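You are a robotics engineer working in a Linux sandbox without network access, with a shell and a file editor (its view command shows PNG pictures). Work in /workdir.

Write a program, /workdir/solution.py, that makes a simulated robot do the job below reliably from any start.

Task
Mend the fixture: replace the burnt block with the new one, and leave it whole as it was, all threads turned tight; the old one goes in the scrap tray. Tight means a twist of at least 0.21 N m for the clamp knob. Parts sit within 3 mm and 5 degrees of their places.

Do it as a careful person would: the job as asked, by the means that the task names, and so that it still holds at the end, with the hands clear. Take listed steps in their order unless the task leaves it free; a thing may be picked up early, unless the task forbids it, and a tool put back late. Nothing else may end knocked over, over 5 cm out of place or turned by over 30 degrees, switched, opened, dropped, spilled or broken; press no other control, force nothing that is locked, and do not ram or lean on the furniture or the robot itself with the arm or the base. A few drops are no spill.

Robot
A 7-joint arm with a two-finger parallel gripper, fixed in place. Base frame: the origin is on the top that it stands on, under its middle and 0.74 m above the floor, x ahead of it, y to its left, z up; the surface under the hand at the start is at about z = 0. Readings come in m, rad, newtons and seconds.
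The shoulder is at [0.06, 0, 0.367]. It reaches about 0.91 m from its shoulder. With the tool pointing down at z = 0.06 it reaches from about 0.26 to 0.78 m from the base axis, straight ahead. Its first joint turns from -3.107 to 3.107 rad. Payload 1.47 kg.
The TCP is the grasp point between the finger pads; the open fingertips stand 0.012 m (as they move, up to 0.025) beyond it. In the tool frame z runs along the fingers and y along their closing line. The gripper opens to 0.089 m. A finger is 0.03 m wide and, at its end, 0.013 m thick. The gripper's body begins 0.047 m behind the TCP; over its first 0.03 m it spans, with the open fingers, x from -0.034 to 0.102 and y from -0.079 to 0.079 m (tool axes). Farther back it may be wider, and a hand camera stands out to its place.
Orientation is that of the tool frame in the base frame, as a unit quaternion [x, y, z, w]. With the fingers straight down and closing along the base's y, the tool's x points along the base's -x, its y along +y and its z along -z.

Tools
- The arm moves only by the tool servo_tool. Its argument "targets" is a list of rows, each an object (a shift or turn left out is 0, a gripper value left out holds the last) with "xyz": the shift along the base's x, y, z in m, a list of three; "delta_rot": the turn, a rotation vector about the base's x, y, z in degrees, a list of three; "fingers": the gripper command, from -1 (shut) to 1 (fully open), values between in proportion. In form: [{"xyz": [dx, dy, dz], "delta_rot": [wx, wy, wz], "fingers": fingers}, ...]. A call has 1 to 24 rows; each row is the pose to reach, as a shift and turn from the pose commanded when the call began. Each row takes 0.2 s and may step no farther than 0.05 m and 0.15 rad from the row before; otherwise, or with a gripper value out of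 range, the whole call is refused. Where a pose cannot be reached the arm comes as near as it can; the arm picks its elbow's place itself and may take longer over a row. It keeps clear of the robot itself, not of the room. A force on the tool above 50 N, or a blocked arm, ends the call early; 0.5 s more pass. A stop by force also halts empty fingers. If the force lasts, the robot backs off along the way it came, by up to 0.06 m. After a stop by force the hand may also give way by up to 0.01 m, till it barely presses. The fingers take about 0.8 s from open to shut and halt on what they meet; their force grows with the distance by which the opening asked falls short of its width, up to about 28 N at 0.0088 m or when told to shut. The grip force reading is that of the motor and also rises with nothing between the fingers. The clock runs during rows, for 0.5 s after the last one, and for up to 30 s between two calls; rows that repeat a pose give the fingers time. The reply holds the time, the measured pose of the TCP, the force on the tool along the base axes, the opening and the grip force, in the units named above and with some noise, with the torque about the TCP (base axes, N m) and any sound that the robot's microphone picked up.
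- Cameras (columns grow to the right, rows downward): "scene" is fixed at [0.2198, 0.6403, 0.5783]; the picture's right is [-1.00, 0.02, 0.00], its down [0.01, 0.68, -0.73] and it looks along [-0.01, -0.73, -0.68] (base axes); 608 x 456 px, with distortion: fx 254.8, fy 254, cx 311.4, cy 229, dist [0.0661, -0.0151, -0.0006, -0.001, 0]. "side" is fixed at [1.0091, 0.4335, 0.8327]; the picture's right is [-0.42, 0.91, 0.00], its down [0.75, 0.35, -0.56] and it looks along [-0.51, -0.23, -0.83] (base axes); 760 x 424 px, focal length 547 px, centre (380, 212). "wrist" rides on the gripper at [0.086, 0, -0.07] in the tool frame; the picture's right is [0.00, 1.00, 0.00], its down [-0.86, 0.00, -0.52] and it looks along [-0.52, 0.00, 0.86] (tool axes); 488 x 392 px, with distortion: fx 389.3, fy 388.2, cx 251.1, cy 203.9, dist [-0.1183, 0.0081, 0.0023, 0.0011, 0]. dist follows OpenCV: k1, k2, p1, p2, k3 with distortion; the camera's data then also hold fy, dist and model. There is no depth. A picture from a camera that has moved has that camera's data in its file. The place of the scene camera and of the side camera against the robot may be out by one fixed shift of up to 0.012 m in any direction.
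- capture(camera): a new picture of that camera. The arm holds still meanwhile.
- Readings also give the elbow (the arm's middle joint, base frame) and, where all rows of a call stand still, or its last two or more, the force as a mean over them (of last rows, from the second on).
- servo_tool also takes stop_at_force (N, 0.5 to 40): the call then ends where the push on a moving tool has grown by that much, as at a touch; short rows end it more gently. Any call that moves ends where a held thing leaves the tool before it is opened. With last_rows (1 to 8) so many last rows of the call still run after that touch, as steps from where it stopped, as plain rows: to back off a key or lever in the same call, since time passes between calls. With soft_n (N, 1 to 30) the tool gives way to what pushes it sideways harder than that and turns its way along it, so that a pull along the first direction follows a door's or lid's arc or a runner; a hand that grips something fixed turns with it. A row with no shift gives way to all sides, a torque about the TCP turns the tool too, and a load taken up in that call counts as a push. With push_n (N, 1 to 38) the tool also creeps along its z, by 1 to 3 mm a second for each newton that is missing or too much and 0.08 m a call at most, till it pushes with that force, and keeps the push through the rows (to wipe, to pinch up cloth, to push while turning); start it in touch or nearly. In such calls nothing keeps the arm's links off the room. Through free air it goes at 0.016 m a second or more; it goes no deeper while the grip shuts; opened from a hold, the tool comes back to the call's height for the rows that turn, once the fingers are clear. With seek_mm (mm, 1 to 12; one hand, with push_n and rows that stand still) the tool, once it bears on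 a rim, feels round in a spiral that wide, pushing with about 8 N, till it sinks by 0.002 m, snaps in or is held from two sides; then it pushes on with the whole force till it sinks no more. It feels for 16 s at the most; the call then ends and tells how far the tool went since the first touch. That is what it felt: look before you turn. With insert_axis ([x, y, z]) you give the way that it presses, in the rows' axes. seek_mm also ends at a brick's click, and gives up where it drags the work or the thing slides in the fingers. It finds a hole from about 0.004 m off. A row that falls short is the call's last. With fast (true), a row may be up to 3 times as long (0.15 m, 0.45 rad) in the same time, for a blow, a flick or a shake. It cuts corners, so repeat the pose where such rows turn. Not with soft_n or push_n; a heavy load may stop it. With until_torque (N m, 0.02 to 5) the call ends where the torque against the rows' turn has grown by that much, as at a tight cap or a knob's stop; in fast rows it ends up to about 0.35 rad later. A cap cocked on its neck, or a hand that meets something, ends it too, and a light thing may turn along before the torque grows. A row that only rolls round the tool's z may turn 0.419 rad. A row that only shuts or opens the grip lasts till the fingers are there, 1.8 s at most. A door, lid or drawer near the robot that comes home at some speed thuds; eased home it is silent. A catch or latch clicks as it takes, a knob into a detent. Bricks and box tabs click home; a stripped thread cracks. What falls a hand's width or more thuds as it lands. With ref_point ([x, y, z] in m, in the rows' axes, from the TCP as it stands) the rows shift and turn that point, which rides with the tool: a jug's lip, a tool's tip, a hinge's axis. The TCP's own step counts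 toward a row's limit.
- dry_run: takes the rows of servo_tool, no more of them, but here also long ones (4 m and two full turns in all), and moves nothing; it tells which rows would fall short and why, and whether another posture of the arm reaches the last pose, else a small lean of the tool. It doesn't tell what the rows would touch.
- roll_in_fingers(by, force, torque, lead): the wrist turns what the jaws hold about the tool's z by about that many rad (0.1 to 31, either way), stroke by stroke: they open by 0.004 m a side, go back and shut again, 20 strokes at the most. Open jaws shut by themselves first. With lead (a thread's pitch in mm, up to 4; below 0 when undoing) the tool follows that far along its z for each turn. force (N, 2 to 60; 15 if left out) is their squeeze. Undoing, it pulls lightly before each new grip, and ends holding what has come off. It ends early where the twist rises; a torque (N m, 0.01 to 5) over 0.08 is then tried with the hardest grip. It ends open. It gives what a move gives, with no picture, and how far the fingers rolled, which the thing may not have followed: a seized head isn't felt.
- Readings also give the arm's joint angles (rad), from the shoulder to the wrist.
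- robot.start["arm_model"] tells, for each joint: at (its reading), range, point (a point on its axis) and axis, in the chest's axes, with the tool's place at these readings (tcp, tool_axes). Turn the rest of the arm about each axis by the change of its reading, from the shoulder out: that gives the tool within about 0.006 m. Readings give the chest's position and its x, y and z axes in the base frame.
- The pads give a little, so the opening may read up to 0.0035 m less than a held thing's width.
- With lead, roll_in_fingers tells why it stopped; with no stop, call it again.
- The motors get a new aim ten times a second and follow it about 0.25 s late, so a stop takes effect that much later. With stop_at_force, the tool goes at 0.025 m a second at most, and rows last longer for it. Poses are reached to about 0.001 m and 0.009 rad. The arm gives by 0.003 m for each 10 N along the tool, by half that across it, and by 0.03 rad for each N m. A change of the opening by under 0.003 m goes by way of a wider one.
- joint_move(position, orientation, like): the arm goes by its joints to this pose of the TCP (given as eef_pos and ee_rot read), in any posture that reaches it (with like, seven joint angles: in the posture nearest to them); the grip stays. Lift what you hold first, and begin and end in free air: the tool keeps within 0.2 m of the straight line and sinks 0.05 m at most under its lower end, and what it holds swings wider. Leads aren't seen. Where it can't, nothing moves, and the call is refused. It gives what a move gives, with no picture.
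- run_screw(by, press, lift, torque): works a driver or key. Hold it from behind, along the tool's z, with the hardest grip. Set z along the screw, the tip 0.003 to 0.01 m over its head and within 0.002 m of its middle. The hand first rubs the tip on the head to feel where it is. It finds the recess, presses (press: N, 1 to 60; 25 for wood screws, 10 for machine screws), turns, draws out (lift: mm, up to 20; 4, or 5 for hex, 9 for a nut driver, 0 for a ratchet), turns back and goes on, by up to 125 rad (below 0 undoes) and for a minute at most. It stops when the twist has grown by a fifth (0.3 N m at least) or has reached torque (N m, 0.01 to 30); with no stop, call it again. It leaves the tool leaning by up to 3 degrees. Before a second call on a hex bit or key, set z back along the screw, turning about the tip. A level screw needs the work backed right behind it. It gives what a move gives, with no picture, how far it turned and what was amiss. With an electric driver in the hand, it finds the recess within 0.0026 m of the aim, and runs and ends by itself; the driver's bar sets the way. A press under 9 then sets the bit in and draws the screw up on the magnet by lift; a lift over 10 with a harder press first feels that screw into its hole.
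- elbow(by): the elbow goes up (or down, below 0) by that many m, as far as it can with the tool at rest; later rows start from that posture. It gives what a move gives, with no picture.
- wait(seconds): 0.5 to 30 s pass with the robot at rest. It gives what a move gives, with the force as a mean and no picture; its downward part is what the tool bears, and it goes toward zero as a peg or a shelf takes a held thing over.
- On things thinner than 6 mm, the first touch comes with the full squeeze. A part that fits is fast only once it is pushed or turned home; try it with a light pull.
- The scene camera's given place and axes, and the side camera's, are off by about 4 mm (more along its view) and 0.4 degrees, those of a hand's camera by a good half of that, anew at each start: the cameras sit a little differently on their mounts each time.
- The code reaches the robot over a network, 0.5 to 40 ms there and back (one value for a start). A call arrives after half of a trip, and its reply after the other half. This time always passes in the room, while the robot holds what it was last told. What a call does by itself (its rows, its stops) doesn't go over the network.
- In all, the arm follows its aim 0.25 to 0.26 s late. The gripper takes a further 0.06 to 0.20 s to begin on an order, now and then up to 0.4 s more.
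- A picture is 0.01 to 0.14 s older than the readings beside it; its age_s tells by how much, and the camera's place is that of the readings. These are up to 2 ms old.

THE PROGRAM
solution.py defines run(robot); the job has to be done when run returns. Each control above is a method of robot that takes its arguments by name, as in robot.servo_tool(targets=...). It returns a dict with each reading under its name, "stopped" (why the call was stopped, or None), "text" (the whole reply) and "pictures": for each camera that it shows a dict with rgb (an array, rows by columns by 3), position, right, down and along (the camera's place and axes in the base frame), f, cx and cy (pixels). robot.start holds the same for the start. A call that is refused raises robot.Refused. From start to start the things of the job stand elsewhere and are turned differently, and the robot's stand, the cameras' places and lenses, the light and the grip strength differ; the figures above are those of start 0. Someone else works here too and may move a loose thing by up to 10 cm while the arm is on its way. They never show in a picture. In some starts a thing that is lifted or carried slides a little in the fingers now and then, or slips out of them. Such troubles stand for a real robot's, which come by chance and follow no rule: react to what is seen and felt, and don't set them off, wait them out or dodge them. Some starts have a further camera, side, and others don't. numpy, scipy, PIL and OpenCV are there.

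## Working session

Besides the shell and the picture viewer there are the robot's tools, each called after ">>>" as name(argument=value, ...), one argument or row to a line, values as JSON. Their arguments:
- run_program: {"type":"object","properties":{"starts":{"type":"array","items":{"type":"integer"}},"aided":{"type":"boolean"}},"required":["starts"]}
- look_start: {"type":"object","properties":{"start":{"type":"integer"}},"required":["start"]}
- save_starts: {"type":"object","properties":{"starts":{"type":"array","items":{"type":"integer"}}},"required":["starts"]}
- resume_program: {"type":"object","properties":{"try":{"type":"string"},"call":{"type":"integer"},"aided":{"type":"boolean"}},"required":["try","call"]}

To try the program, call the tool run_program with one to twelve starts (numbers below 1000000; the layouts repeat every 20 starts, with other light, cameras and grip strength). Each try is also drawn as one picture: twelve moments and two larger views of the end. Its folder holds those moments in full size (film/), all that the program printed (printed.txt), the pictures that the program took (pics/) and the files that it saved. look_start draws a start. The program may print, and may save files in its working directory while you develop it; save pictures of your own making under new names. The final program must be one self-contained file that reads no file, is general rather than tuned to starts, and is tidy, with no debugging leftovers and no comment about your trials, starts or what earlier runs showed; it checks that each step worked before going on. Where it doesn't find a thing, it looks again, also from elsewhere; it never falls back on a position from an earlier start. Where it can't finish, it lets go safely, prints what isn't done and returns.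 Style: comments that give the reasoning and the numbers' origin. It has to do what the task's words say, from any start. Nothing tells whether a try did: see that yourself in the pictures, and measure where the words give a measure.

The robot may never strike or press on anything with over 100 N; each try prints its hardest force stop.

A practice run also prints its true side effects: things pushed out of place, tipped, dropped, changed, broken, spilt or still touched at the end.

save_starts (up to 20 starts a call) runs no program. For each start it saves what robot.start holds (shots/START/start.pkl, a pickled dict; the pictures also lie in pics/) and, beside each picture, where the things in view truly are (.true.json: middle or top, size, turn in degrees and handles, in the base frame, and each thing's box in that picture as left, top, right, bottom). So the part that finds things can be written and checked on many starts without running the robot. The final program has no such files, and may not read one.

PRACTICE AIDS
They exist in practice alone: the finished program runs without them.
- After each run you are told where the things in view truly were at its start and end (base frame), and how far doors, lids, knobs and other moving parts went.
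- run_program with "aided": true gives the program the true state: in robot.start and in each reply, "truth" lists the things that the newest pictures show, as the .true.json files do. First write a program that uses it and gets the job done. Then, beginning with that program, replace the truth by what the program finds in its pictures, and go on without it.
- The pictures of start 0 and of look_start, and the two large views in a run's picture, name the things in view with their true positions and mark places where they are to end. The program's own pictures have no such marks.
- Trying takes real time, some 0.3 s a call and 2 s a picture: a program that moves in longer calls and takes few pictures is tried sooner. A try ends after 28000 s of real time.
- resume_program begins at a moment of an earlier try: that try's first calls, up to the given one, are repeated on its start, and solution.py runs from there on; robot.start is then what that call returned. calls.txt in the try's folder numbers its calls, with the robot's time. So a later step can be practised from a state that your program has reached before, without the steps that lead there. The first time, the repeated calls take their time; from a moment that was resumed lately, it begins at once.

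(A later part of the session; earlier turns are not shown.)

>>> run_program(
  starts=[9,13,14,15,16,17,19],
  aided=true,
)

```text
start 9: the program ran to its end; ended at 667 s after 234 calls; force stops 0; side effects: none; picture: runs/016_start9/film.png
truly, at the start (base frame, m): block middle [0.2, 0.378, 0.026], turned 90.0 degrees; block middle [0.336, 0.221, 0.01], turned 113.0 degrees; guide plate middle [0.2, 0.43, 0.036], turned 90.0 degrees; clamp knob middle [0.2, 0.43, 0.057], turned 90.0 degrees; burnt block middle [0.2, 0.482, 0.026], turned 90.0 degrees; scrap top [0.232, 0.679, 0.004], turned 120.0 degrees; exchange stand middle [0.069, 0.196, 0.005], turned 66.0 degrees
truly, at the end (base frame, m): block middle [0.2, 0.378, 0.026], turned 90.0 degrees; block middle [0.201, 0.482, 0.026], turned 90.0 degrees; guide plate middle [0.2, 0.429, 0.036], turned 89.0 degrees; clamp knob middle [0.2, 0.43, 0.057], turned 4.0 degrees; burnt block middle [0.23, 0.678, 0.014], turned 120.0 degrees; scrap top [0.232, 0.679, 0.004], turned 120.0 degrees; fixture leaflet middle [-0.034, 0.546, 0.133], turned 96.0 degrees; scrap tray middle [0.232, 0.679, 0.014], turned 120.0 degrees
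#233 The fixture is mended; the knob took 0.36 N m.
cpu 51 calls 234

start 13: the program ran to its end; ended at 705 s after 263 calls; force stops 0; side effects: none; picture: runs/016_start13/film.png
truly, at the start (base frame, m): block middle [0.522, 0.25, 0.026], turned -180.0 degrees; block middle [0.694, 0.338, 0.01], turned 112.0 degrees; guide plate middle [0.47, 0.25, 0.036], turned -180.0 degrees; clamp knob middle [0.47, 0.25, 0.057], turned -180.0 degrees; burnt block middle [0.418, 0.25, 0.026], turned -180.0 degrees; scrap top [0.183, 0.269, 0.004], turned 170.0 degrees; scrap tray middle [0.183, 0.269, 0.014], turned 170.0 degrees
truly, at the end (base frame, m): block middle [0.522, 0.25, 0.026], turned 179.0 degrees; block middle [0.418, 0.25, 0.026], turned 180.0 degrees; guide plate middle [0.47, 0.25, 0.036], turned 179.0 degrees; clamp knob middle [0.47, 0.25, 0.057], turned 73.0 degrees; burnt block middle [0.207, 0.264, 0.014], turned 170.0 degrees; scrap top [0.183, 0.269, 0.004], turned 170.0 degrees; exchange stand middle [0.658, 0.217, 0.005], turned -168.0 degrees; fixture leaflet middle [0.472, -0.068, 0.133], turned 176.0 degrees
#112 the new block is no longer as it was; trying again
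#262 The fixture is mended; the knob took 0.38 N m.
cpu 77 calls 263

start 14: the program ran to its end; ended at 729 s after 287 calls; force stops 0; side effects: none; picture: runs/016_start14/film.png
truly, at the start (base frame, m): block middle [0.25, -0.572, 0.026], turned 90.0 degrees; block middle [0.259, -0.728, 0.01], turned 26.0 degrees; guide plate middle [0.25, -0.52, 0.036], turned 90.0 degrees; clamp knob middle [0.25, -0.52, 0.057], turned 90.0 degrees; burnt block middle [0.25, -0.468, 0.026], turned 90.0 degrees; scrap top [0.274, -0.263, 0.004], turned 74.0 degrees; fixture leaflet middle [-0.076, -0.503, 0.133], turned 79.0 degrees; exchange stand middle [0.138, -0.636, 0.005], turned 82.0 degrees
truly, at the end (base frame, m): block middle [0.25, -0.572, 0.026], turned 90.0 degrees; block middle [0.25, -0.468, 0.026], turned 90.0 degrees; guide plate middle [0.25, -0.52, 0.036], turned 89.0 degrees; clamp knob middle [0.25, -0.52, 0.057], turned -23.0 degrees; burnt block middle [0.274, -0.262, 0.014], turned 74.0 degrees; scrap top [0.274, -0.263, 0.004], turned 74.0 degrees; exchange stand middle [0.138, -0.636, 0.005], turned 82.0 degrees; fixture leaflet middle [-0.076, -0.503, 0.133], turned 79.0 degrees; scrap tray middle [0.274, -0.263, 0.014], turned 74.0 degrees
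#286 The fixture is mended; the knob took 0.38 N m.
cpu 57 calls 287

start 15: the program ran to its end; ended at 638 s after 232 calls; force stops 0; side effects: none; picture: runs/016_start15/film.png
truly, at the start (base frame, m): block middle [0.409, 0.197, 0.026], turned 45.0 degrees; block middle [0.505, 0.058, 0.01], turned 44.0 degrees; guide plate middle [0.445, 0.233, 0.036], turned 45.0 degrees; clamp knob middle [0.445, 0.233, 0.057], turned 45.0 degrees; burnt block middle [0.482, 0.27, 0.026], turned 45.0 degrees; scrap top [0.653, 0.365, 0.004], turned 19.0 degrees; scrap tray middle [0.653, 0.365, 0.014], turned 19.0 degrees; fixture leaflet middle [0.326, 0.505, 0.133], turned 45.0 degrees; exchange stand middle [0.187, 0.206, 0.005], turned 48.0 degrees
truly, at the end (base frame, m): block middle [0.409, 0.197, 0.026], turned 45.0 degrees; block middle [0.483, 0.27, 0.026], turned 45.0 degrees; guide plate middle [0.446, 0.233, 0.036], turned 45.0 degrees; clamp knob middle [0.445, 0.233, 0.057], turned -41.0 degrees; burnt block middle [0.652, 0.365, 0.014], turned 20.0 degrees; scrap top [0.653, 0.365, 0.004], turned 19.0 degrees; fixture leaflet middle [0.326, 0.505, 0.133], turned 45.0 degrees; scrap tray middle [0.653, 0.365, 0.014], turned 19.0 degrees
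#231 The fixture is mended; the knob took 0.36 N m.
cpu 47 calls 232

start 16: the program ran to its end; ended at 696 s after 238 calls; force stops 0; side effects: none; picture: runs/016_start16/film.png
truly, at the start (base frame, m): block middle [0.428, -0.25, 0.026], turned 0.0 degrees; block middle [0.297, -0.206, 0.01], turned -3.0 degrees; guide plate middle [0.48, -0.25, 0.036], turned 0.0 degrees; clamp knob middle [0.48, -0.25, 0.057], turned 0.0 degrees; burnt block middle [0.532, -0.25, 0.026], turned 0.0 degrees; scrap top [0.685, -0.294, 0.004], turned -1.0 degrees; exchange stand middle [0.195, -0.237, 0.005], turned -32.0 degrees
truly, at the end (base frame, m): block middle [0.428, -0.25, 0.026], turned 0.0 degrees; block middle [0.532, -0.25, 0.026], turned 0.0 degrees; guide plate middle [0.479, -0.249, 0.036], turned 0.0 degrees; clamp knob middle [0.48, -0.25, 0.057], turned -102.0 degrees; burnt block middle [0.684, -0.292, 0.014], turned -1.0 degrees; scrap top [0.685, -0.294, 0.004], turned -1.0 degrees; scrap tray middle [0.685, -0.294, 0.014], turned -1.0 degrees
#237 The fixture is mended; the knob took 0.38 N m.
cpu 62 calls 238

start 17: the program ran to its end; ended at 687 s after 271 calls; force stops 0; side effects: none; picture: runs/016_start17/film.png
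truly, at the start (base frame, m): block middle [0.25, -0.572, 0.026], turned 90.0 degrees; block middle [0.197, -0.681, 0.01], turned 81.0 degrees; guide plate middle [0.25, -0.52, 0.036], turned 90.0 degrees; clamp knob middle [0.25, -0.52, 0.057], turned 90.0 degrees; burnt block middle [0.25, -0.468, 0.026], turned 90.0 degrees; scrap top [0.292, -0.233, 0.004], turned 95.0 degrees; fixture leaflet middle [-0.058, -0.556, 0.133], turned 73.0 degrees; scrap tray middle [0.292, -0.233, 0.014], turned 95.0 degrees
truly, at the end (base frame, m): block middle [0.25, -0.572, 0.026], turned 90.0 degrees; block middle [0.25, -0.468, 0.026], turned 90.0 degrees; guide plate middle [0.25, -0.52, 0.036], turned 89.0 degrees; clamp knob middle [0.25, -0.52, 0.057], turned -25.0 degrees; burnt block middle [0.29, -0.233, 0.014], turned 94.0 degrees; scrap top [0.292, -0.233, 0.004], turned 95.0 degrees; fixture leaflet middle [-0.058, -0.556, 0.133], turned 73.0 degrees; exchange stand middle [0.266, -0.775, 0.005], turned 85.0 degrees
#270 The fixture is mended; the knob took 0.37 N m.
cpu 47 calls 271

start 19: the program ran to its end; ended at 748 s after 274 calls; force stops 0; side effects: none; picture: runs/016_start19/film.png
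truly, at the start (base frame, m): block middle [0.378, 0.1, 0.026], turned 0.0 degrees; block middle [0.197, 0.269, 0.01], turned 161.0 degrees; guide plate middle [0.43, 0.1, 0.036], turned 0.0 degrees; clamp knob middle [0.43, 0.1, 0.057], turned 0.0 degrees; burnt block middle [0.482, 0.1, 0.026], turned 0.0 degrees; scrap top [0.712, 0.132, 0.004], turned -16.0 degrees; exchange stand middle [0.213, 0.115, 0.005], turned -2.0 degrees; scrap tray middle [0.712, 0.132, 0.014], turned -16.0 degrees; fixture leaflet middle [0.485, 0.362, 0.133], turned -8.0 degrees
truly, at the end (base frame, m): block middle [0.378, 0.1, 0.026], turned 0.0 degrees; block middle [0.482, 0.1, 0.026], turned 0.0 degrees; guide plate middle [0.43, 0.101, 0.036], turned 0.0 degrees; clamp knob middle [0.43, 0.1, 0.057], turned -61.0 degrees; burnt block middle [0.711, 0.133, 0.014], turned -16.0 degrees; scrap top [0.712, 0.132, 0.004], turned -16.0 degrees; fixture leaflet middle [0.485, 0.362, 0.133], turned -8.0 degrees; exchange stand middle [0.213, 0.115, 0.005], turned -2.0 degrees
#273 The fixture is mended; the knob took 0.38 N m.
cpu 78 calls 274
```

```bash
cd /workdir/dev; wc -l p1_vision.py p2_robot.py p3_job.py tail.py; cat mk.sh; cat p1_vision.py
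```

```text
  640 p1_vision.py
  509 p2_robot.py
  450 p3_job.py
   75 tail.py
 1674 total
cd /workdir/dev
cat p1_vision.py p2_robot.py p3_job.py > prog.py
if [ "$1" = final ]; then cp prog.py ../solution.py; else cat prog.py tail.py | sed "s/^_INJECT = 0.0/_INJECT = ${1:-0.0}/" > ../solution.py; fi
python3 -c "import ast;ast.parse(open('/workdir/solution.py').read())"; wc -l ../solution.py
"""Mend the test fixture: swap its burnt block for the new one.

The order is the leaflet's, first backwards and then forwards: knob off, guide
plate off, burnt block into the scrap tray, new block in, plate on, knob tight.

Things are found by colour, then measured by fitting their edges to pictures of
the hand camera, which is first calibrated on the bolted-down fixture. Whatever
is loose is looked at again just before it is gripped, measured again in the
fingers before it is fitted, and checked after it is let go.

Units are metres and radians. A pose is a 4 x 4 matrix; a thing's own frame
lies in the middle of its foot, with x along its length and z up.
"""
import itertools

import cv2
import numpy as np
from numpy.linalg import inv, norm
from scipy.spatial import ConvexHull, cKDTree
from scipy.spatial.transform import Rotation

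MM = 1e-3
DEG = np.pi / 180
UP = np.array([0.0, 0.0, 1.0])


# ---------------------------------------------------------------- poses

def pose(xyz=(0, 0, 0), turn=(0, 0, 0)):
    """The pose of a shift and a rotation vector."""
    T = np.eye(4)
    T[:3, :3] = cv2.Rodrigues(np.array(turn, float))[0]
    T[:3, 3] = xyz
    return T


def level(x, y, yaw, z=0.0):
    return pose((x, y, z), (0, 0, yaw))


def pointing_down(xyz, yaw):
    """A tool pose with the fingers down; the camera looks along the heading yaw."""
    return pose(xyz, (0, 0, yaw)) @ pose(turn=(0, np.pi, 0))


def apply(T, points):
    return np.asarray(points) @ T[:3, :3].T + T[:3, 3]


def raised(T, by):
    return pose((0, 0, by)) @ T


def nudged(T, step, about=(0, 0, 0)):
    """T shifted and turned along the base axes, about a point of its own frame."""
    centre = apply(T, about)
    return pose(centre + step[:3], step[3:6]) @ pose(-centre) @ T


def turn_between(A, B):
    return Rotation.from_matrix(B[:3, :3] @ A[:3, :3].T).as_rotvec()


def heading(T):
    return np.arctan2(T[1, 0], T[0, 0])


def tilt(T):
    return np.arccos(np.clip(T[2, 2], -1, 1))


def wrapped(angle, period=2 * np.pi):
    return (angle + period / 2) % period - period / 2


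def unit(v):
    return v / np.maximum(norm(v, axis=-1, keepdims=True), 1e-12)


def grid(*axes):
    return np.array(list(itertools.product(*axes)), float)


# ---------------------------------------------------------------- shapes

class Solid:
    """A convex body, given by its corners in millimetres."""

    def __init__(self, corners):
        self.corners = np.array(corners, float) * MM
        self.planes = np.unique(ConvexHull(self.corners).equations.round(7), axis=0)

    def distance(self, points):
        """A lower bound on the distance of points from it; negative inside."""
        return (points @ self.planes[:, :3].T + self.planes[:, 3]).max(-1)

    def blocks(self, points, eye, behind=False):
        """Which points it hides from the eye (with behind: or is the backdrop of)."""
        height = points @ self.planes[:, :3].T + self.planes[:, 3] + 0.1 * MM
        rate = unit(eye - points) @ self.planes[:, :3].T
        rate[np.abs(rate) < 1e-9] = 1e-9
        cut = -height / rate
        enter = np.where(rate < 0, cut, -np.inf).max(1)
        leave = np.where(rate > 0, cut, np.inf).min(1)
        return leave > (enter if behind else np.maximum(enter, 0))


def box(length, width, z0, z1, x=0, y=0):
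    return Solid(grid((x - length / 2, x + length / 2), (y - width / 2, y + width / 2), (z0, z1)))


def circle(diameter, z, sides=24):
    angle = np.arange(sides) * 2 * np.pi / sides
    return np.c_[diameter / 2 * np.cos(angle), diameter / 2 * np.sin(angle), np.full(sides, z)]


def turned(*rings):
    """A body of revolution from (diameter, height) pairs."""
    return Solid(np.vstack([circle(d, z) for d, z in rings]))


def rectangle(length, width, z, x=0):
    return np.array([(x + i * length / 2, j * width / 2, z) for i, j in ((-1, -1), (1, -1), (1, 1), (-1, 1))])


def along_loop(corners, spacing):
    """Evenly spaced points on a closed polygon, and its direction at each."""
    sides = np.roll(corners, -1, 0) - corners
    ends = np.cumsum(norm(sides, axis=1))
    at = np.arange(spacing / 2, ends[-1], spacing)
    k = np.searchsorted(ends, at)
    way = unit(sides)[k]
    return corners[k] + sides[k] - way * (ends[k] - at)[:, None], way


class Shape:
    """A thing as convex solids, plus the creases (closed loops, mm) that show on it.

    colours: for each solid, the colours that it may show; the first of all is the thing's own.
    handle: the box (mm) that the pads may bear on. tips: the fingertips' height (mm) over
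    its foot in the proper grip. rests: the turns (degrees) in which it can come to lie.
    floors: the heights (mm) at which it is expected to. tint: weights of red, green and blue
    that set it off from all round it. walls: its true build, if it is hollow.
    """

    def __init__(self, colours, solids, creases=(), is_round=False, handle=None, tips=0, rests=(), floors=(0,),
                 tint=None, walls=None):
        self.colours, self.solids, self.is_round = [names.split() for names in colours], solids, is_round
        self.tint, self.walls = tint, walls or solids
        self.creases = [np.array(loop) * MM for loop in creases]
        self.corners = np.vstack([s.corners for s in solids])
        self.middle = (self.corners.min(0) + self.corners.max(0)) / 2
        self.size = np.ptp(self.corners, axis=0)
        self.tips, self.floors = tips * MM, floors
        self.rests = [np.eye(4)] + [pose(turn=np.array(turn) * DEG) for turn in rests]
        # Corners alone would let the stud pass through the middle of the long plate.
        spread = grid(np.linspace(-1, 1, 15), (-1, 0, 1), (0,)) * np.ptp(solids[0].corners, axis=0) / 2
        self.points = self.corners if is_round else np.vstack([self.corners, spread])
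        if handle:
            self.handle = grid(*np.linspace(handle.corners.min(0), handle.corners.max(0), 5).T)

    def lowest(self, T):
        return apply(T, self.corners)[:, 2].min()

    def off_floor(self, T):
        """How far it is over the nearest of its floors."""
        return min(self.lowest(T) - np.array(self.floors) * MM, key=abs)

    def resting(self, T, xy):
        """The pose T, shifted so that it lies on the bench with its middle at xy."""
        return pose((*(xy - apply(T, self.middle)[:2]), -self.lowest(T))) @ T

    def edges(self, view, T):
        """Points of the edges that the view should show, the edges' directions, and which are on the outline."""
        to_camera = inv(view.pose) @ T
        eye = inv(to_camera)[:3, 3]
        spacing = 3 * norm(eye - self.middle) / view.focal[0]       # about every third pixel
        points, ways = [], []
        for solid in self.solids:
            q = apply(to_camera, solid.corners)
            rim = cv2.convexHull((q[:, :2] / np.maximum(q[:, 2:], 1e-3)).astype('f'), returnPoints=False)
            p, w = along_loop(solid.corners[rim.ravel()], spacing)
            keep = np.ones(len(p), bool)
            for other in self.solids:
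                if other is not solid:      # a part's outline hardly shows against the part itself
                    keep &= ~other.blocks(p, eye, behind=bool(self.colours))
            points.append(p[keep])
            ways.append(w[keep])
        outline = cKDTree(view.pixels(apply(T, np.vstack(points))))
        for loop in self.creases:
            p, w = along_loop(loop, spacing)
            keep = outline.query(view.pixels(apply(T, p)))[0] > 4   # closer edges blur into one
            for solid in self.solids:
                if solid.distance(loop).max() > -0.5 * MM:          # a recess is not hidden by its host
                    keep &= ~solid.blocks(p, eye)
            points.append(p[keep])
            ways.append(w[keep])
        points, ways = np.vstack(points), np.vstack(ways)
        keep = view.shows(apply(T, points))
        return points[keep], ways[keep], (np.arange(len(points)) < outline.n)[keep]


# The parts' sizes (mm) were measured in pictures of the hand camera.
POCKET_X = 52           # both pockets, from the stud
POCKET_FLOOR = 16       # the top of the base
RIM_TOP = 21
PLATE_SEAT = 30         # the plate lies on the blocks' shoulders and the stud's collar
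KNOB_SEAT = 42
STUD_TOP = 54
THREAD_START = 49.5     # height of the knob's foot when it rests on the first turn
PITCH = 1.25            # an M8 stud
TRAY_FLOOR = 4

BASE = box(188, 88, 0, POCKET_FLOOR)
STUD = turned((8, 0), (8, STUD_TOP))
FRAME = [BASE, STUD, turned((16, 0), (16, PLATE_SEAT))] + [box(54, 40, 0, RIM_TOP, x) for x in (-POCKET_X, POCKET_X)]
# On a block the fingertips must stay above its pocket's rim, 5 mm over its foot.
BLOCK_BUILD = dict(
    solids=[box(44, 30, 0, 14), Solid(np.vstack([rectangle(32, 20, 14), rectangle(32, 20, 18.5), rectangle(29, 17, 20)]))],
    creases=[rectangle(44, 30, z) for z in (0, 14)] + [rectangle(14, 30, x, 7)[:, ::-1] for x in (-22, 22)],
    handle=box(44, 30, 0, 14), tips=6.8, rests=[(90, 0, 0), (0, 90, 0), (180, 0, 0)], tint=(0.4, 0.8, -1.2))
BLOCK = Shape(['orange', 'orange'], floors=(0, POCKET_FLOOR), **BLOCK_BUILD)
BURNT = Shape(['orange black', 'black'], floors=(0, TRAY_FLOOR, POCKET_FLOOR), **BLOCK_BUILD)
UPENDED = pose((0, 0, 14 * MM), (np.pi, 0, 0))                       # leaves a block's body in its place
PINS = grid(np.linspace(-12.5, 12.5, 6), (-6, 6), (20.3,)) * MM     # on top of a block
PLATE = Shape(['white'], [box(174, 54, 0, 12)],
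              [rectangle(174, 54, 12), circle(9.8, 12)] + [rectangle(33, 21, 7, x) for x in (-POCKET_X, POCKET_X)],
              handle=box(30, 54, 0, 12), tips=2, floors=(0, PLATE_SEAT))
KNOB = Shape(['black', 'black'], [turned((20, 0), (20, 17)), turned((32, 17), (32, 27.4), (18, 29.4), (2, 30))],
             is_round=True, handle=box(10, 10, 15, 28), tips=10, rests=[(90, 0, 0), (70, 0, 0), (180, 0, 0)])
TRAY = Shape(['red white orange black'],
             [Solid([corner for z in (0, 27.5) for size in ((128.5, 99), (119, 108.5)) for corner in rectangle(*size, z)])],
             tint=(1, -1, 0), walls=[box(130, 110, 0, TRAY_FLOOR)] + [box(5, 110, 0, 28, x=x) for x in (-62.5, 62.5)]
             + [box(130, 5, 0, 28, y=y) for y in (-52.5, 52.5)])
TRAY_FACE = grid(np.linspace(-58, 58, 9), np.linspace(-48, 48, 9), (TRAY_FLOOR,)) * MM
FIXTURE = Shape([], [BASE, box(174, 54, PLATE_SEAT, KNOB_SEAT)],
                [rectangle(174, 54, KNOB_SEAT)]
                + [rectangle(33, 21, PLATE_SEAT + 7, x) for x in (-POCKET_X, POCKET_X)])
# The leaflet is a board that leans back by 30 degrees over its foot; its front faces -y.
LEAFLET = Shape([], [Solid([(x, y, z) for x in (-210, 210) for y, z in ((-97, 0), (-93, 0), (54, 265), (58, 263))]),
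                     box(420, 193, 0, 3)])


def fingertip(opening):
    """How far the fingertips stand beyond the TCP (felt on the bench at six openings)."""
    return np.interp(opening, np.array([0, 18, 31, 53, 71, 89]) * MM,
                     np.array([24.3, 25.2, 24.9, 22.9, 18.6, 12.4]) * MM)


def finger_solids(opening):
    """Each finger's pad and, behind it, its wider links, in the tool frame."""
    tip, half = fingertip(opening) / MM, opening / 2 / MM
    return [solid for side in (-1, 1) for solid in (
        box(32, 14, tip - 60, tip, y=side * (half + 7)),
        box(36, 30, tip - 65, tip - 28, y=side * (half + 19)))]


# ---------------------------------------------------------------- pictures

def camera_pose(picture):
    T = np.eye(4)
    T[:3, :3] = Rotation.from_matrix(np.array([picture[k] for k in ('right', 'down', 'along')]).T).as_matrix()
    T[:3, 3] = picture['position']
    return T


def colour_masks(rgb):
    """Sort the pixels by colour, with the green bench mat as white balance and grey card."""
    smooth = cv2.GaussianBlur(rgb.astype('f'), (0, 0), 1.0) + 4
    ratios = np.log(smooth[..., 1:2] / smooth[..., ::2])            # log G/R and log G/B
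    greenish = (ratios.mean(2) > 0.05) & (ratios[..., 0] > 0.03) & (np.abs(ratios[..., 1] - 0.07) < 0.13)
    mat_ratios, mat_light = np.array([0.14, 0.07]), 140.0           # the mat in neutral light
    if greenish.mean() > 0.02:
        mat_ratios = np.median(ratios[greenish], axis=0)
        mat_light = np.median(smooth[..., 1][greenish])
    a, b = np.moveaxis(ratios - mat_ratios, 2, 0)                   # the mat is at 0, grey at (-0.13, -0.07)
    light = smooth.max(2) / mat_light
    mat = (a + b > -0.9 * mat_ratios.mean()) & (a > -0.09) & (np.abs(b) < 0.12) & (light > 0.3)
    blue = (b < -0.17) & (a > 0.02) & (light > 0.3)
    red, green, blue_part = np.exp(-a - 0.14), 1.0, np.exp(-b - 0.07)
    hue = (red - green) / np.maximum(red - blue_part, 1e-3)         # yellow 0.1, orange 0.45, red 1
    vivid = red - np.minimum(blue_part, green) > 0.25 * red
    grey = ~mat & ~blue & ~vivid
    relief = np.abs(light - cv2.blur(light, (9, 9)))
    return {'mat': mat, 'white': grey & (light > 0.72), 'black': grey & (light <= 0.72),
            'orange': vivid & (hue > 0.27) & (hue < 0.72),
            'red': vivid & (hue > 0.8) & (red > 1.3),
            'print': ~mat & (cv2.dilate(relief, np.ones((15, 15), np.uint8)) > 0.15)}


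class View:
    """A picture with its camera. For the hand camera also the tool's pose and the fingers."""

    def __init__(self, picture, mount=None, correction=None, opening=0.0):
        self.rgb = np.asarray(picture['rgb'])[..., :3]
        self.height, self.width = self.rgb.shape[:2]
        self.focal = np.array([picture['f'], picture.get('fy', picture['f'])], float)
        self.centre = np.array([picture['cx'], picture['cy']], float)
        self.lens = np.array(picture.get('dist', np.zeros(5)), float)
        self.given = self.pose = camera_pose(picture)
        self.masks = colour_masks(self.rgb)
        self.screens = []                                           # (solid, pose) of all that hides edges
        self.open = np.ones((self.height, self.width), bool)        # where the hand is not in the way
        if mount is not None:
            self.pose = self.given @ correction
            self.tool = self.given @ inv(mount)
            self.cover(finger_solids(opening), self.tool)

    def cover(self, solids, T):
        """Leave out what these solids, right in front of the lens, hide."""
        self.screens += [(solid, T) for solid in solids]
        self.open &= ~self.silhouette(solids, T, grow=5)

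    def lens_pixels(self, q):
        """Pixels of points in the camera's frame (OpenCV's lens model)."""
        x, y = np.moveaxis(q[..., :2] / np.maximum(q[..., 2:], 1e-3), -1, 0)
< truncated lines 327-349 >
        seen = self.inside(self.pixels(points), 5)
        for solid, T in self.screens:
            back = inv(T)
            seen &= ~solid.blocks(apply(back, points), apply(back, self.pose[:3, 3]))
        return seen

    def sample(self, colour, points):
        """For each point: whether it is in view, and whether it has that colour there."""
        uv = self.pixels(points)
        u, v = np.moveaxis(np.clip(uv.round().astype(int), 0, (self.width - 1, self.height - 1)), -1, 0)
        seen = self.inside(uv, 1) & self.open[v, u]
        return seen, seen & self.masks[colour][v, u]

    def share(self, colour, points):
        """Of the points in view, the share that has that colour."""
        seen, has = self.sample(colour, points)
        return has.sum() / max(seen.sum(), 1)

    def silhouette(self, solids, T, grow=0):
        canvas = np.zeros((self.height, self.width), np.uint8)
        to_camera = inv(self.pose) @ T
        for solid in solids:
            uv = self.lens_pixels(apply(to_camera, solid.corners))
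            cv2.fillConvexPoly(canvas, cv2.convexHull((uv * 8).astype(np.int32)), 1, shift=3)
        if grow:
            canvas = cv2.dilate(canvas, np.ones((2 * grow + 1,) * 2, np.uint8))
        return canvas.view(bool)

    def find_edges(self, uv, normal, reach, tint, outline):
        """The offset (px) and strength of the best colour step within reach, across each edge point.
        With a tint only that counts, and on an outline it must fall outward."""
        steps = np.arange(-reach - 1.5, reach + 1.51, 0.5)
        image, profile = self.rgb.astype('f'), 0
        for aside in (-1.5, 0, 1.5):            # averaged along the edge against the grain
            at = (uv + aside * normal[:, ::-1] * (1, -1))[:, None] + steps[:, None] * normal[:, None]
            profile = profile + cv2.remap(image, at.astype('f'), None, cv2.INTER_CUBIC,
                                          borderMode=cv2.BORDER_REPLICATE) / 3
        fall = profile[:, :-2] - profile[:, 2:]
        slope = norm(fall, axis=2)
        if tint:
            slope[outline] = np.maximum(fall[outline] @ tint, 0)
        before, here, after, steps = slope[:, :-2], slope[:, 1:-1], slope[:, 2:], steps[2:-2]
        peaks = here * ((here > before) & (here >= after))
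        best = np.arange(len(uv)), (peaks * np.exp(-0.5 * (steps / reach) ** 2)).argmax(1)
        vertex = 0.25 * (before - after) / np.minimum(before - 2 * here + after, -1e-6)
        return steps[best[1]] + np.clip(vertex[best], -0.25, 0.25), peaks[best]


# ---------------------------------------------------------------- fitting

EDGE_CONTRAST = 6       # grey levels a pixel; the mat's own grain stays below this


def edge_matches(shape, view, T, reach):
    """Model edge points, the picture's edges next to them, their normals, and how many were sought."""
    points, ways, outline = shape.edges(view, T)
    if not len(points):
        return points, np.zeros((0, 2)), np.zeros((0, 2)), 0
    uv = view.pixels(apply(T, points))
    normal = unit(view.pixels(apply(T, points + 0.1 * MM * ways)) - uv)[:, ::-1] * (1, -1)
    offset, strength = view.find_edges(uv, normal, reach, shape.tint, outline)
    found = strength > EDGE_CONTRAST
    return points[found], (uv + offset[:, None] * normal)[found], normal[found], len(points)


def agreement(shape, views, T):
    """The share of the shape's edges that lie on an edge of the picture, in the worst view."""
    shares = []
    near = 1.2 if len(views) == 1 else 2.0      # px; views disagree by what the calibration leaves
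    for view in views:
        points, uv, _, sought = edge_matches(shape, view, T, 3)
        shares.append(np.sum(norm(view.pixels(apply(T, points)) - uv, axis=1) < near) / max(sought, 20))
    return min(shares)


def fit_edges(shape, views, model, spread, reaches=(7, 5, 3, 2, 2)):
    """Robust Gauss-Newton on edge distances. model(x) sets the cameras and returns the
    thing's pose; spread is how far each entry of x may be expected to stray from 0."""
    spread = np.array(spread, float)
    x = np.zeros(len(spread))

    def misses(x):
        T = model(x * spread)
        return np.concatenate([((view.pixels(apply(T, p)) - uv) * n).sum(1)
                               for view, (p, uv, n, _) in zip(views, matches)])

    for reach in reaches:
        T = model(x * spread)
        matches = [edge_matches(shape, view, T, reach) for view in views]
        if sum(len(m[0]) for m in matches) < 12:
            break
        miss = misses(x)
        slope = np.stack([(misses(x + 1e-3 * e) - miss) / 1e-3 for e in np.eye(len(x))], 1)
        step = np.zeros(len(x))
        for _ in range(6):
            # Neighbouring points err together, so each counts as good to 2 px only.
            weighted = slope.T / (1 + ((miss + slope @ step) / (0.3 * reach)) ** 2) / 2 ** 2
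            step = -np.linalg.solve(weighted @ slope + np.eye(len(x)), weighted @ miss + x)
        x = x + step
    return model(x * spread)


# How far a fit may shift (x, y, z) and turn (about x, y, z) a thing.
LYING_FLAT = (20 * MM, 20 * MM, 0.05 * MM, 0.03 * DEG, 0.03 * DEG, 20 * DEG)
LEVEL = (20 * MM, 20 * MM, 20 * MM, 0.03 * DEG, 0.03 * DEG, 20 * DEG)
ANY_WAY = (20 * MM,) * 3 + (20 * DEG,) * 3


def fit_pose(shape, views, T, spread, **options):
    return fit_edges(shape, views, lambda x: nudged(T, x, shape.middle), spread, **options)


def levelled(shape, T):
    """T, tipped by the least angle that makes one of its axes plumb."""
    axes = np.vstack([T[:3, :3].T, -T[:3, :3].T])
    up = axes[axes[:, 2].argmax()]
    return nudged(T, np.r_[0, 0, 0, unit(np.cross(up, UP)) * np.arccos(min(up[2], 1))], shape.middle)


def fit_at_rest(shape, views, T):
    """The plainest pose that explains the pictures: flat on a known floor, else level, else anyhow."""
    if shape is TRAY:
        return fit_pose(shape, views, T, LYING_FLAT, reaches=(12, 8, 5, 3, 2))
    free = fit_pose(shape, views, T, ANY_WAY)
    needed = agreement(shape, views, free) - 0.08 + 0.05 * min(shape.lowest(free) / MM, 0)     # nothing is under the bench
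    for start in (T, free):
        flat = fit_pose(shape, views, levelled(shape, start), LEVEL)
        trials = [flat]
        if abs(shape.off_floor(flat)) < 4 * MM:
            trials.insert(0, fit_pose(shape, views, raised(flat, -shape.off_floor(flat)), LYING_FLAT, reaches=(4, 3, 2)))
        for trial in trials:
            if agreement(shape, views, trial) >= needed:
                return trial
    return free


def pin_contrast(view, T):
    """Grey levels by which the mean picture of a block's twelve pins differs from a plain face."""
    patch = grid(*[np.linspace(-1.8, 1.8, 9) * MM] * 2, (0,))
    uv = view.pixels(apply(T, PINS[:, None] + patch)).astype('f')
    mean = cv2.remap(view.rgb.astype('f').mean(2), uv, None, cv2.INTER_LINEAR).mean(0)
    slope = np.c_[patch[:, :2], np.ones(len(patch))]
    return np.ptp(mean - slope @ np.linalg.lstsq(slope, mean, rcond=None)[0])


def colour_share(shape, view, T):
    """The share of the thing's pixels that have its colours, in its worst solid."""
    left = view.open
    eye = apply(inv(T), view.pose[:3, 3])
    distance = [abs(solid.corners[:, 2].mean() - eye[2]) for solid in shape.solids]     # they are stacked along z
    whole = np.count_nonzero(view.silhouette(shape.solids, T) & left)
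    shares = []
    for k in np.argsort(distance):
        drawn = view.silhouette([shape.solids[k]], T) & left
        left = left & ~drawn
        if np.count_nonzero(drawn) > max(0.25 * whole, 30):
            shares.append(np.any([view.masks[colour][drawn] for colour in shape.colours[k]], axis=0).mean())
    return min(shares, default=0.0)


def likeness(shape, views, T):
    """0 to 1: how well both edges and colours bear out the pose."""
    return agreement(shape, views, T) * min(1.0, min(colour_share(shape, view, T) for view in views) / 0.6)


SURE, LIKELY, FAINT = 0.85, 0.55, 0.35      # likeness of a clean match, a usable one, and one worth a second look


def climb(score, T, steps, about):
    """Pattern search for the pose of highest score; steps are rows of shift and turn."""
    best = score(T)
    for scale in (1, 0.5, 0.25):
        for _ in range(12):
            start = best
            for step, sign in itertools.product(steps, (scale, -scale)):
                trial = nudged(T, sign * step, about)
                value = score(trial)
                if value > best:
                    best, T = value, trial
            if best == start:
                break
    return best, T


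def blobs(view, shape, ignore=False):
    """Patches of the shape's colour and about its size: (filled mask, its middle in space)."""
    mask = view.masks[shape.colours[0][0]] & view.open & ~np.asarray(ignore)
    mask = cv2.morphologyEx(mask.astype(np.uint8), cv2.MORPH_OPEN, np.ones((2, 2), np.uint8))
    # The scorch mark cuts the burnt block's orange into pieces, up to 25 mm apart.
    gap = int(np.clip(25 * MM * view.focal[0] / view.pose[2, 3], 3, 61)) if shape is BURNT else 3
    joined = cv2.morphologyEx(mask, cv2.MORPH_CLOSE, np.ones((gap | 1,) * 2, np.uint8))
    for contour in cv2.findContours(joined, cv2.RETR_EXTERNAL, cv2.CHAIN_APPROX_SIMPLE)[0]:
        hull = cv2.convexHull(contour)
        moments = cv2.moments(hull)
        if moments['m00'] < 20:
            continue
        point = view.point_at(np.array([moments['m10'], moments['m01']]) / moments['m00'], shape.middle[2])
        if point is None or norm(point[:2]) > 1.0:      # well out of the arm's reach
            continue
        depth = apply(inv(view.pose), point)[2]
        if 0.25 < moments['m00'] * (depth / view.focal[0]) ** 2 / (shape.size[0] * shape.size[1]) < 4:
            yield cv2.fillConvexPoly(np.zeros_like(mask), hull, 1).view(bool), point


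def fit_blob(shape, view, blob, point, rest=np.eye(4), any_height=False):
    """The pose, lying as in rest, whose silhouette best covers the blob; and their overlap (0 to 1)."""
    area = np.count_nonzero(blob & view.open)

    def overlap(T):
        drawn = view.silhouette(shape.solids, T) & view.open
        both = np.count_nonzero(drawn & blob)
        return both / max(np.count_nonzero(drawn) + area - both, 1)

    T = max((shape.resting(level(0, 0, yaw) @ rest, point[:2]) for yaw in np.arange(24) * 15 * DEG), key=overlap)
    stride = shape.size[0] / 15
    steps = [(stride, 0, 0, 0, 0, 0), (0, stride, 0, 0, 0, 0), (0, 0, 0, 0, 0, 8 * DEG)]
    if any_height:
        steps.append((*(10 * MM * unit(view.pose[:3, 3] - point)), 0, 0, 0))
    return climb(overlap, T, np.array(steps), shape.middle)


def sightings(shape, views, ignore):
    """Rough poses of all that could be the shape lying on the bench, the likeliest first."""
    found = []
    ring = along_loop(rectangle(*(shape.size[:2] + 80 * MM), 0), 10 * MM)[0]
    for view in views:
        for blob, point in blobs(view, shape, ignore(view)):
            overlap, T = fit_blob(shape, view, blob, point)
            seen, mat = view.sample('mat', apply(T, ring))      # the leaflet's drawings have no mat round them
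            if overlap > 0.4:
                found.append((overlap + mat.sum() / max(seen.sum(), 1) / 2 + seen.mean() / 4, T))
    return [T for _, T in sorted(found, key=lambda entry: -entry[0])]


# ---------------------------------------------------------------- the bench from above

BENCH_CORNER, BENCH_SIZE = np.array([-0.45, -0.95]), np.array([1.55, 1.9])    # the arm's reach, and a margin


def bench_cells(cell):
    return np.moveaxis(np.indices((BENCH_SIZE / cell).astype(int)), 0, -1) * cell + BENCH_CORNER


def bench_map(views, colour, z, cell):
    """For each cell of the bench, whether some view shows the colour at the height z there."""
    points = np.insert(bench_cells(cell), 2, z, axis=2)
    return np.any([view.sample(colour, points)[1] for view in views], axis=0)


def bench_outline(views):
    """The mat's hull, as a tall solid: walls stand only beyond it."""
    cell = 10 * MM
    mat = cv2.erode(bench_map(views, 'mat', 0, cell).astype(np.uint8), np.ones((5, 5), np.uint8))     # drops specks
    points = np.vstack([bench_cells(cell)[mat > 0] / MM, circle(400, 0)[:, :2]])    # the robot stands on it, too
    return Solid(np.vstack([np.insert(points, 2, z, axis=1) for z in (-3000, 3000)]))


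def match_pattern(views, pattern, cell, yaws, bias=lambda cells, yaw: 0):
    """The best score of a pattern of (colour, weight, points in mm), and the level pose that has it."""
    pad = int(np.ceil(max(norm(points[:, :2], axis=1).max() for *_, points in pattern) * MM / cell))
    layers = [(np.pad(bench_map(views, colour, z * MM, cell), pad) * np.float32(weight / len(points)),
               points[points[:, 2] == z] * MM)
              for colour, weight, points in pattern for z in np.unique(points[:, 2])]
    cells = bench_cells(cell)
    rows, columns = cells.shape[:2]
    best = -np.inf, None
    for yaw in yaws:
        total = np.zeros((rows, columns), 'f')
        for image, points in layers:
            for i, j in (apply(level(0, 0, yaw), points)[:, :2] / cell).round().astype(int) + pad:
                total += image[i:i + rows, j:j + columns]
        total = cv2.blur(total, (3, 3)) + bias(cells, yaw)      # the blur picks the middle of a plateau
        if total.max() > best[0]:
            best = total.max(), level(*cells.reshape(-1, 2)[total.argmax()], yaw)
    return best


def find_fixture(view):
    """A white frame with a dark knob and two windows, as an island on the mat; the score is 1 at most."""
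    frame = np.vstack([grid((-78, -62, -46, -30, 30, 46, 62, 78), (-21, 21), (KNOB_SEAT,)),
                       grid((-82, 82), (-10, 10), (KNOB_SEAT,))])
    dark = np.vstack([grid((-POCKET_X - 6, -POCKET_X + 6, POCKET_X - 6, POCKET_X + 6), (0,), (PLATE_SEAT + 6,)),
                      grid((-7, 7), (-7, 7), (68,))])
    island = grid(np.linspace(-85, 85, 7), (-36, 0, 36), (POCKET_FLOOR,))
    shore = along_loop(rectangle(260, 140, 0), 30)[0]
    pattern = [('white', 0.5, frame), ('white', -0.3, dark), ('mat', -0.7, island), ('red', -0.7, island),
               ('mat', 0.5, shore)]
    return match_pattern([view], pattern, 4 * MM, np.arange(0, 180, 5) * DEG)


def find_leaflet(views, fixture):
    """The leaflet: printed paper, no mat within its outline, and mat all round its foot."""
    board = np.array([(x, -95 + 0.575 * z, z) for x, z in grid(np.linspace(-198, 198, 11), (12, 70, 130, 190, 250))])
    foot = grid(np.linspace(-198, 198, 11), (-85, 0, 85), (0,))
    pattern = [('mat', -2.0, np.vstack([board, foot])), ('mat', 1.0, along_loop(rectangle(446, 219, 0), 20)[0]),
               ('print', 0.6, board)]

    def facing_away(cells, yaw):        # it is there to be read at work
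        return -0.3 * (unit(fixture[:2, 3] - cells) @ (np.sin(yaw), -np.cos(yaw)) < 0.2)

    return match_pattern(views, pattern, 8 * MM, np.arange(0, 360, 3) * DEG, facing_away)
```

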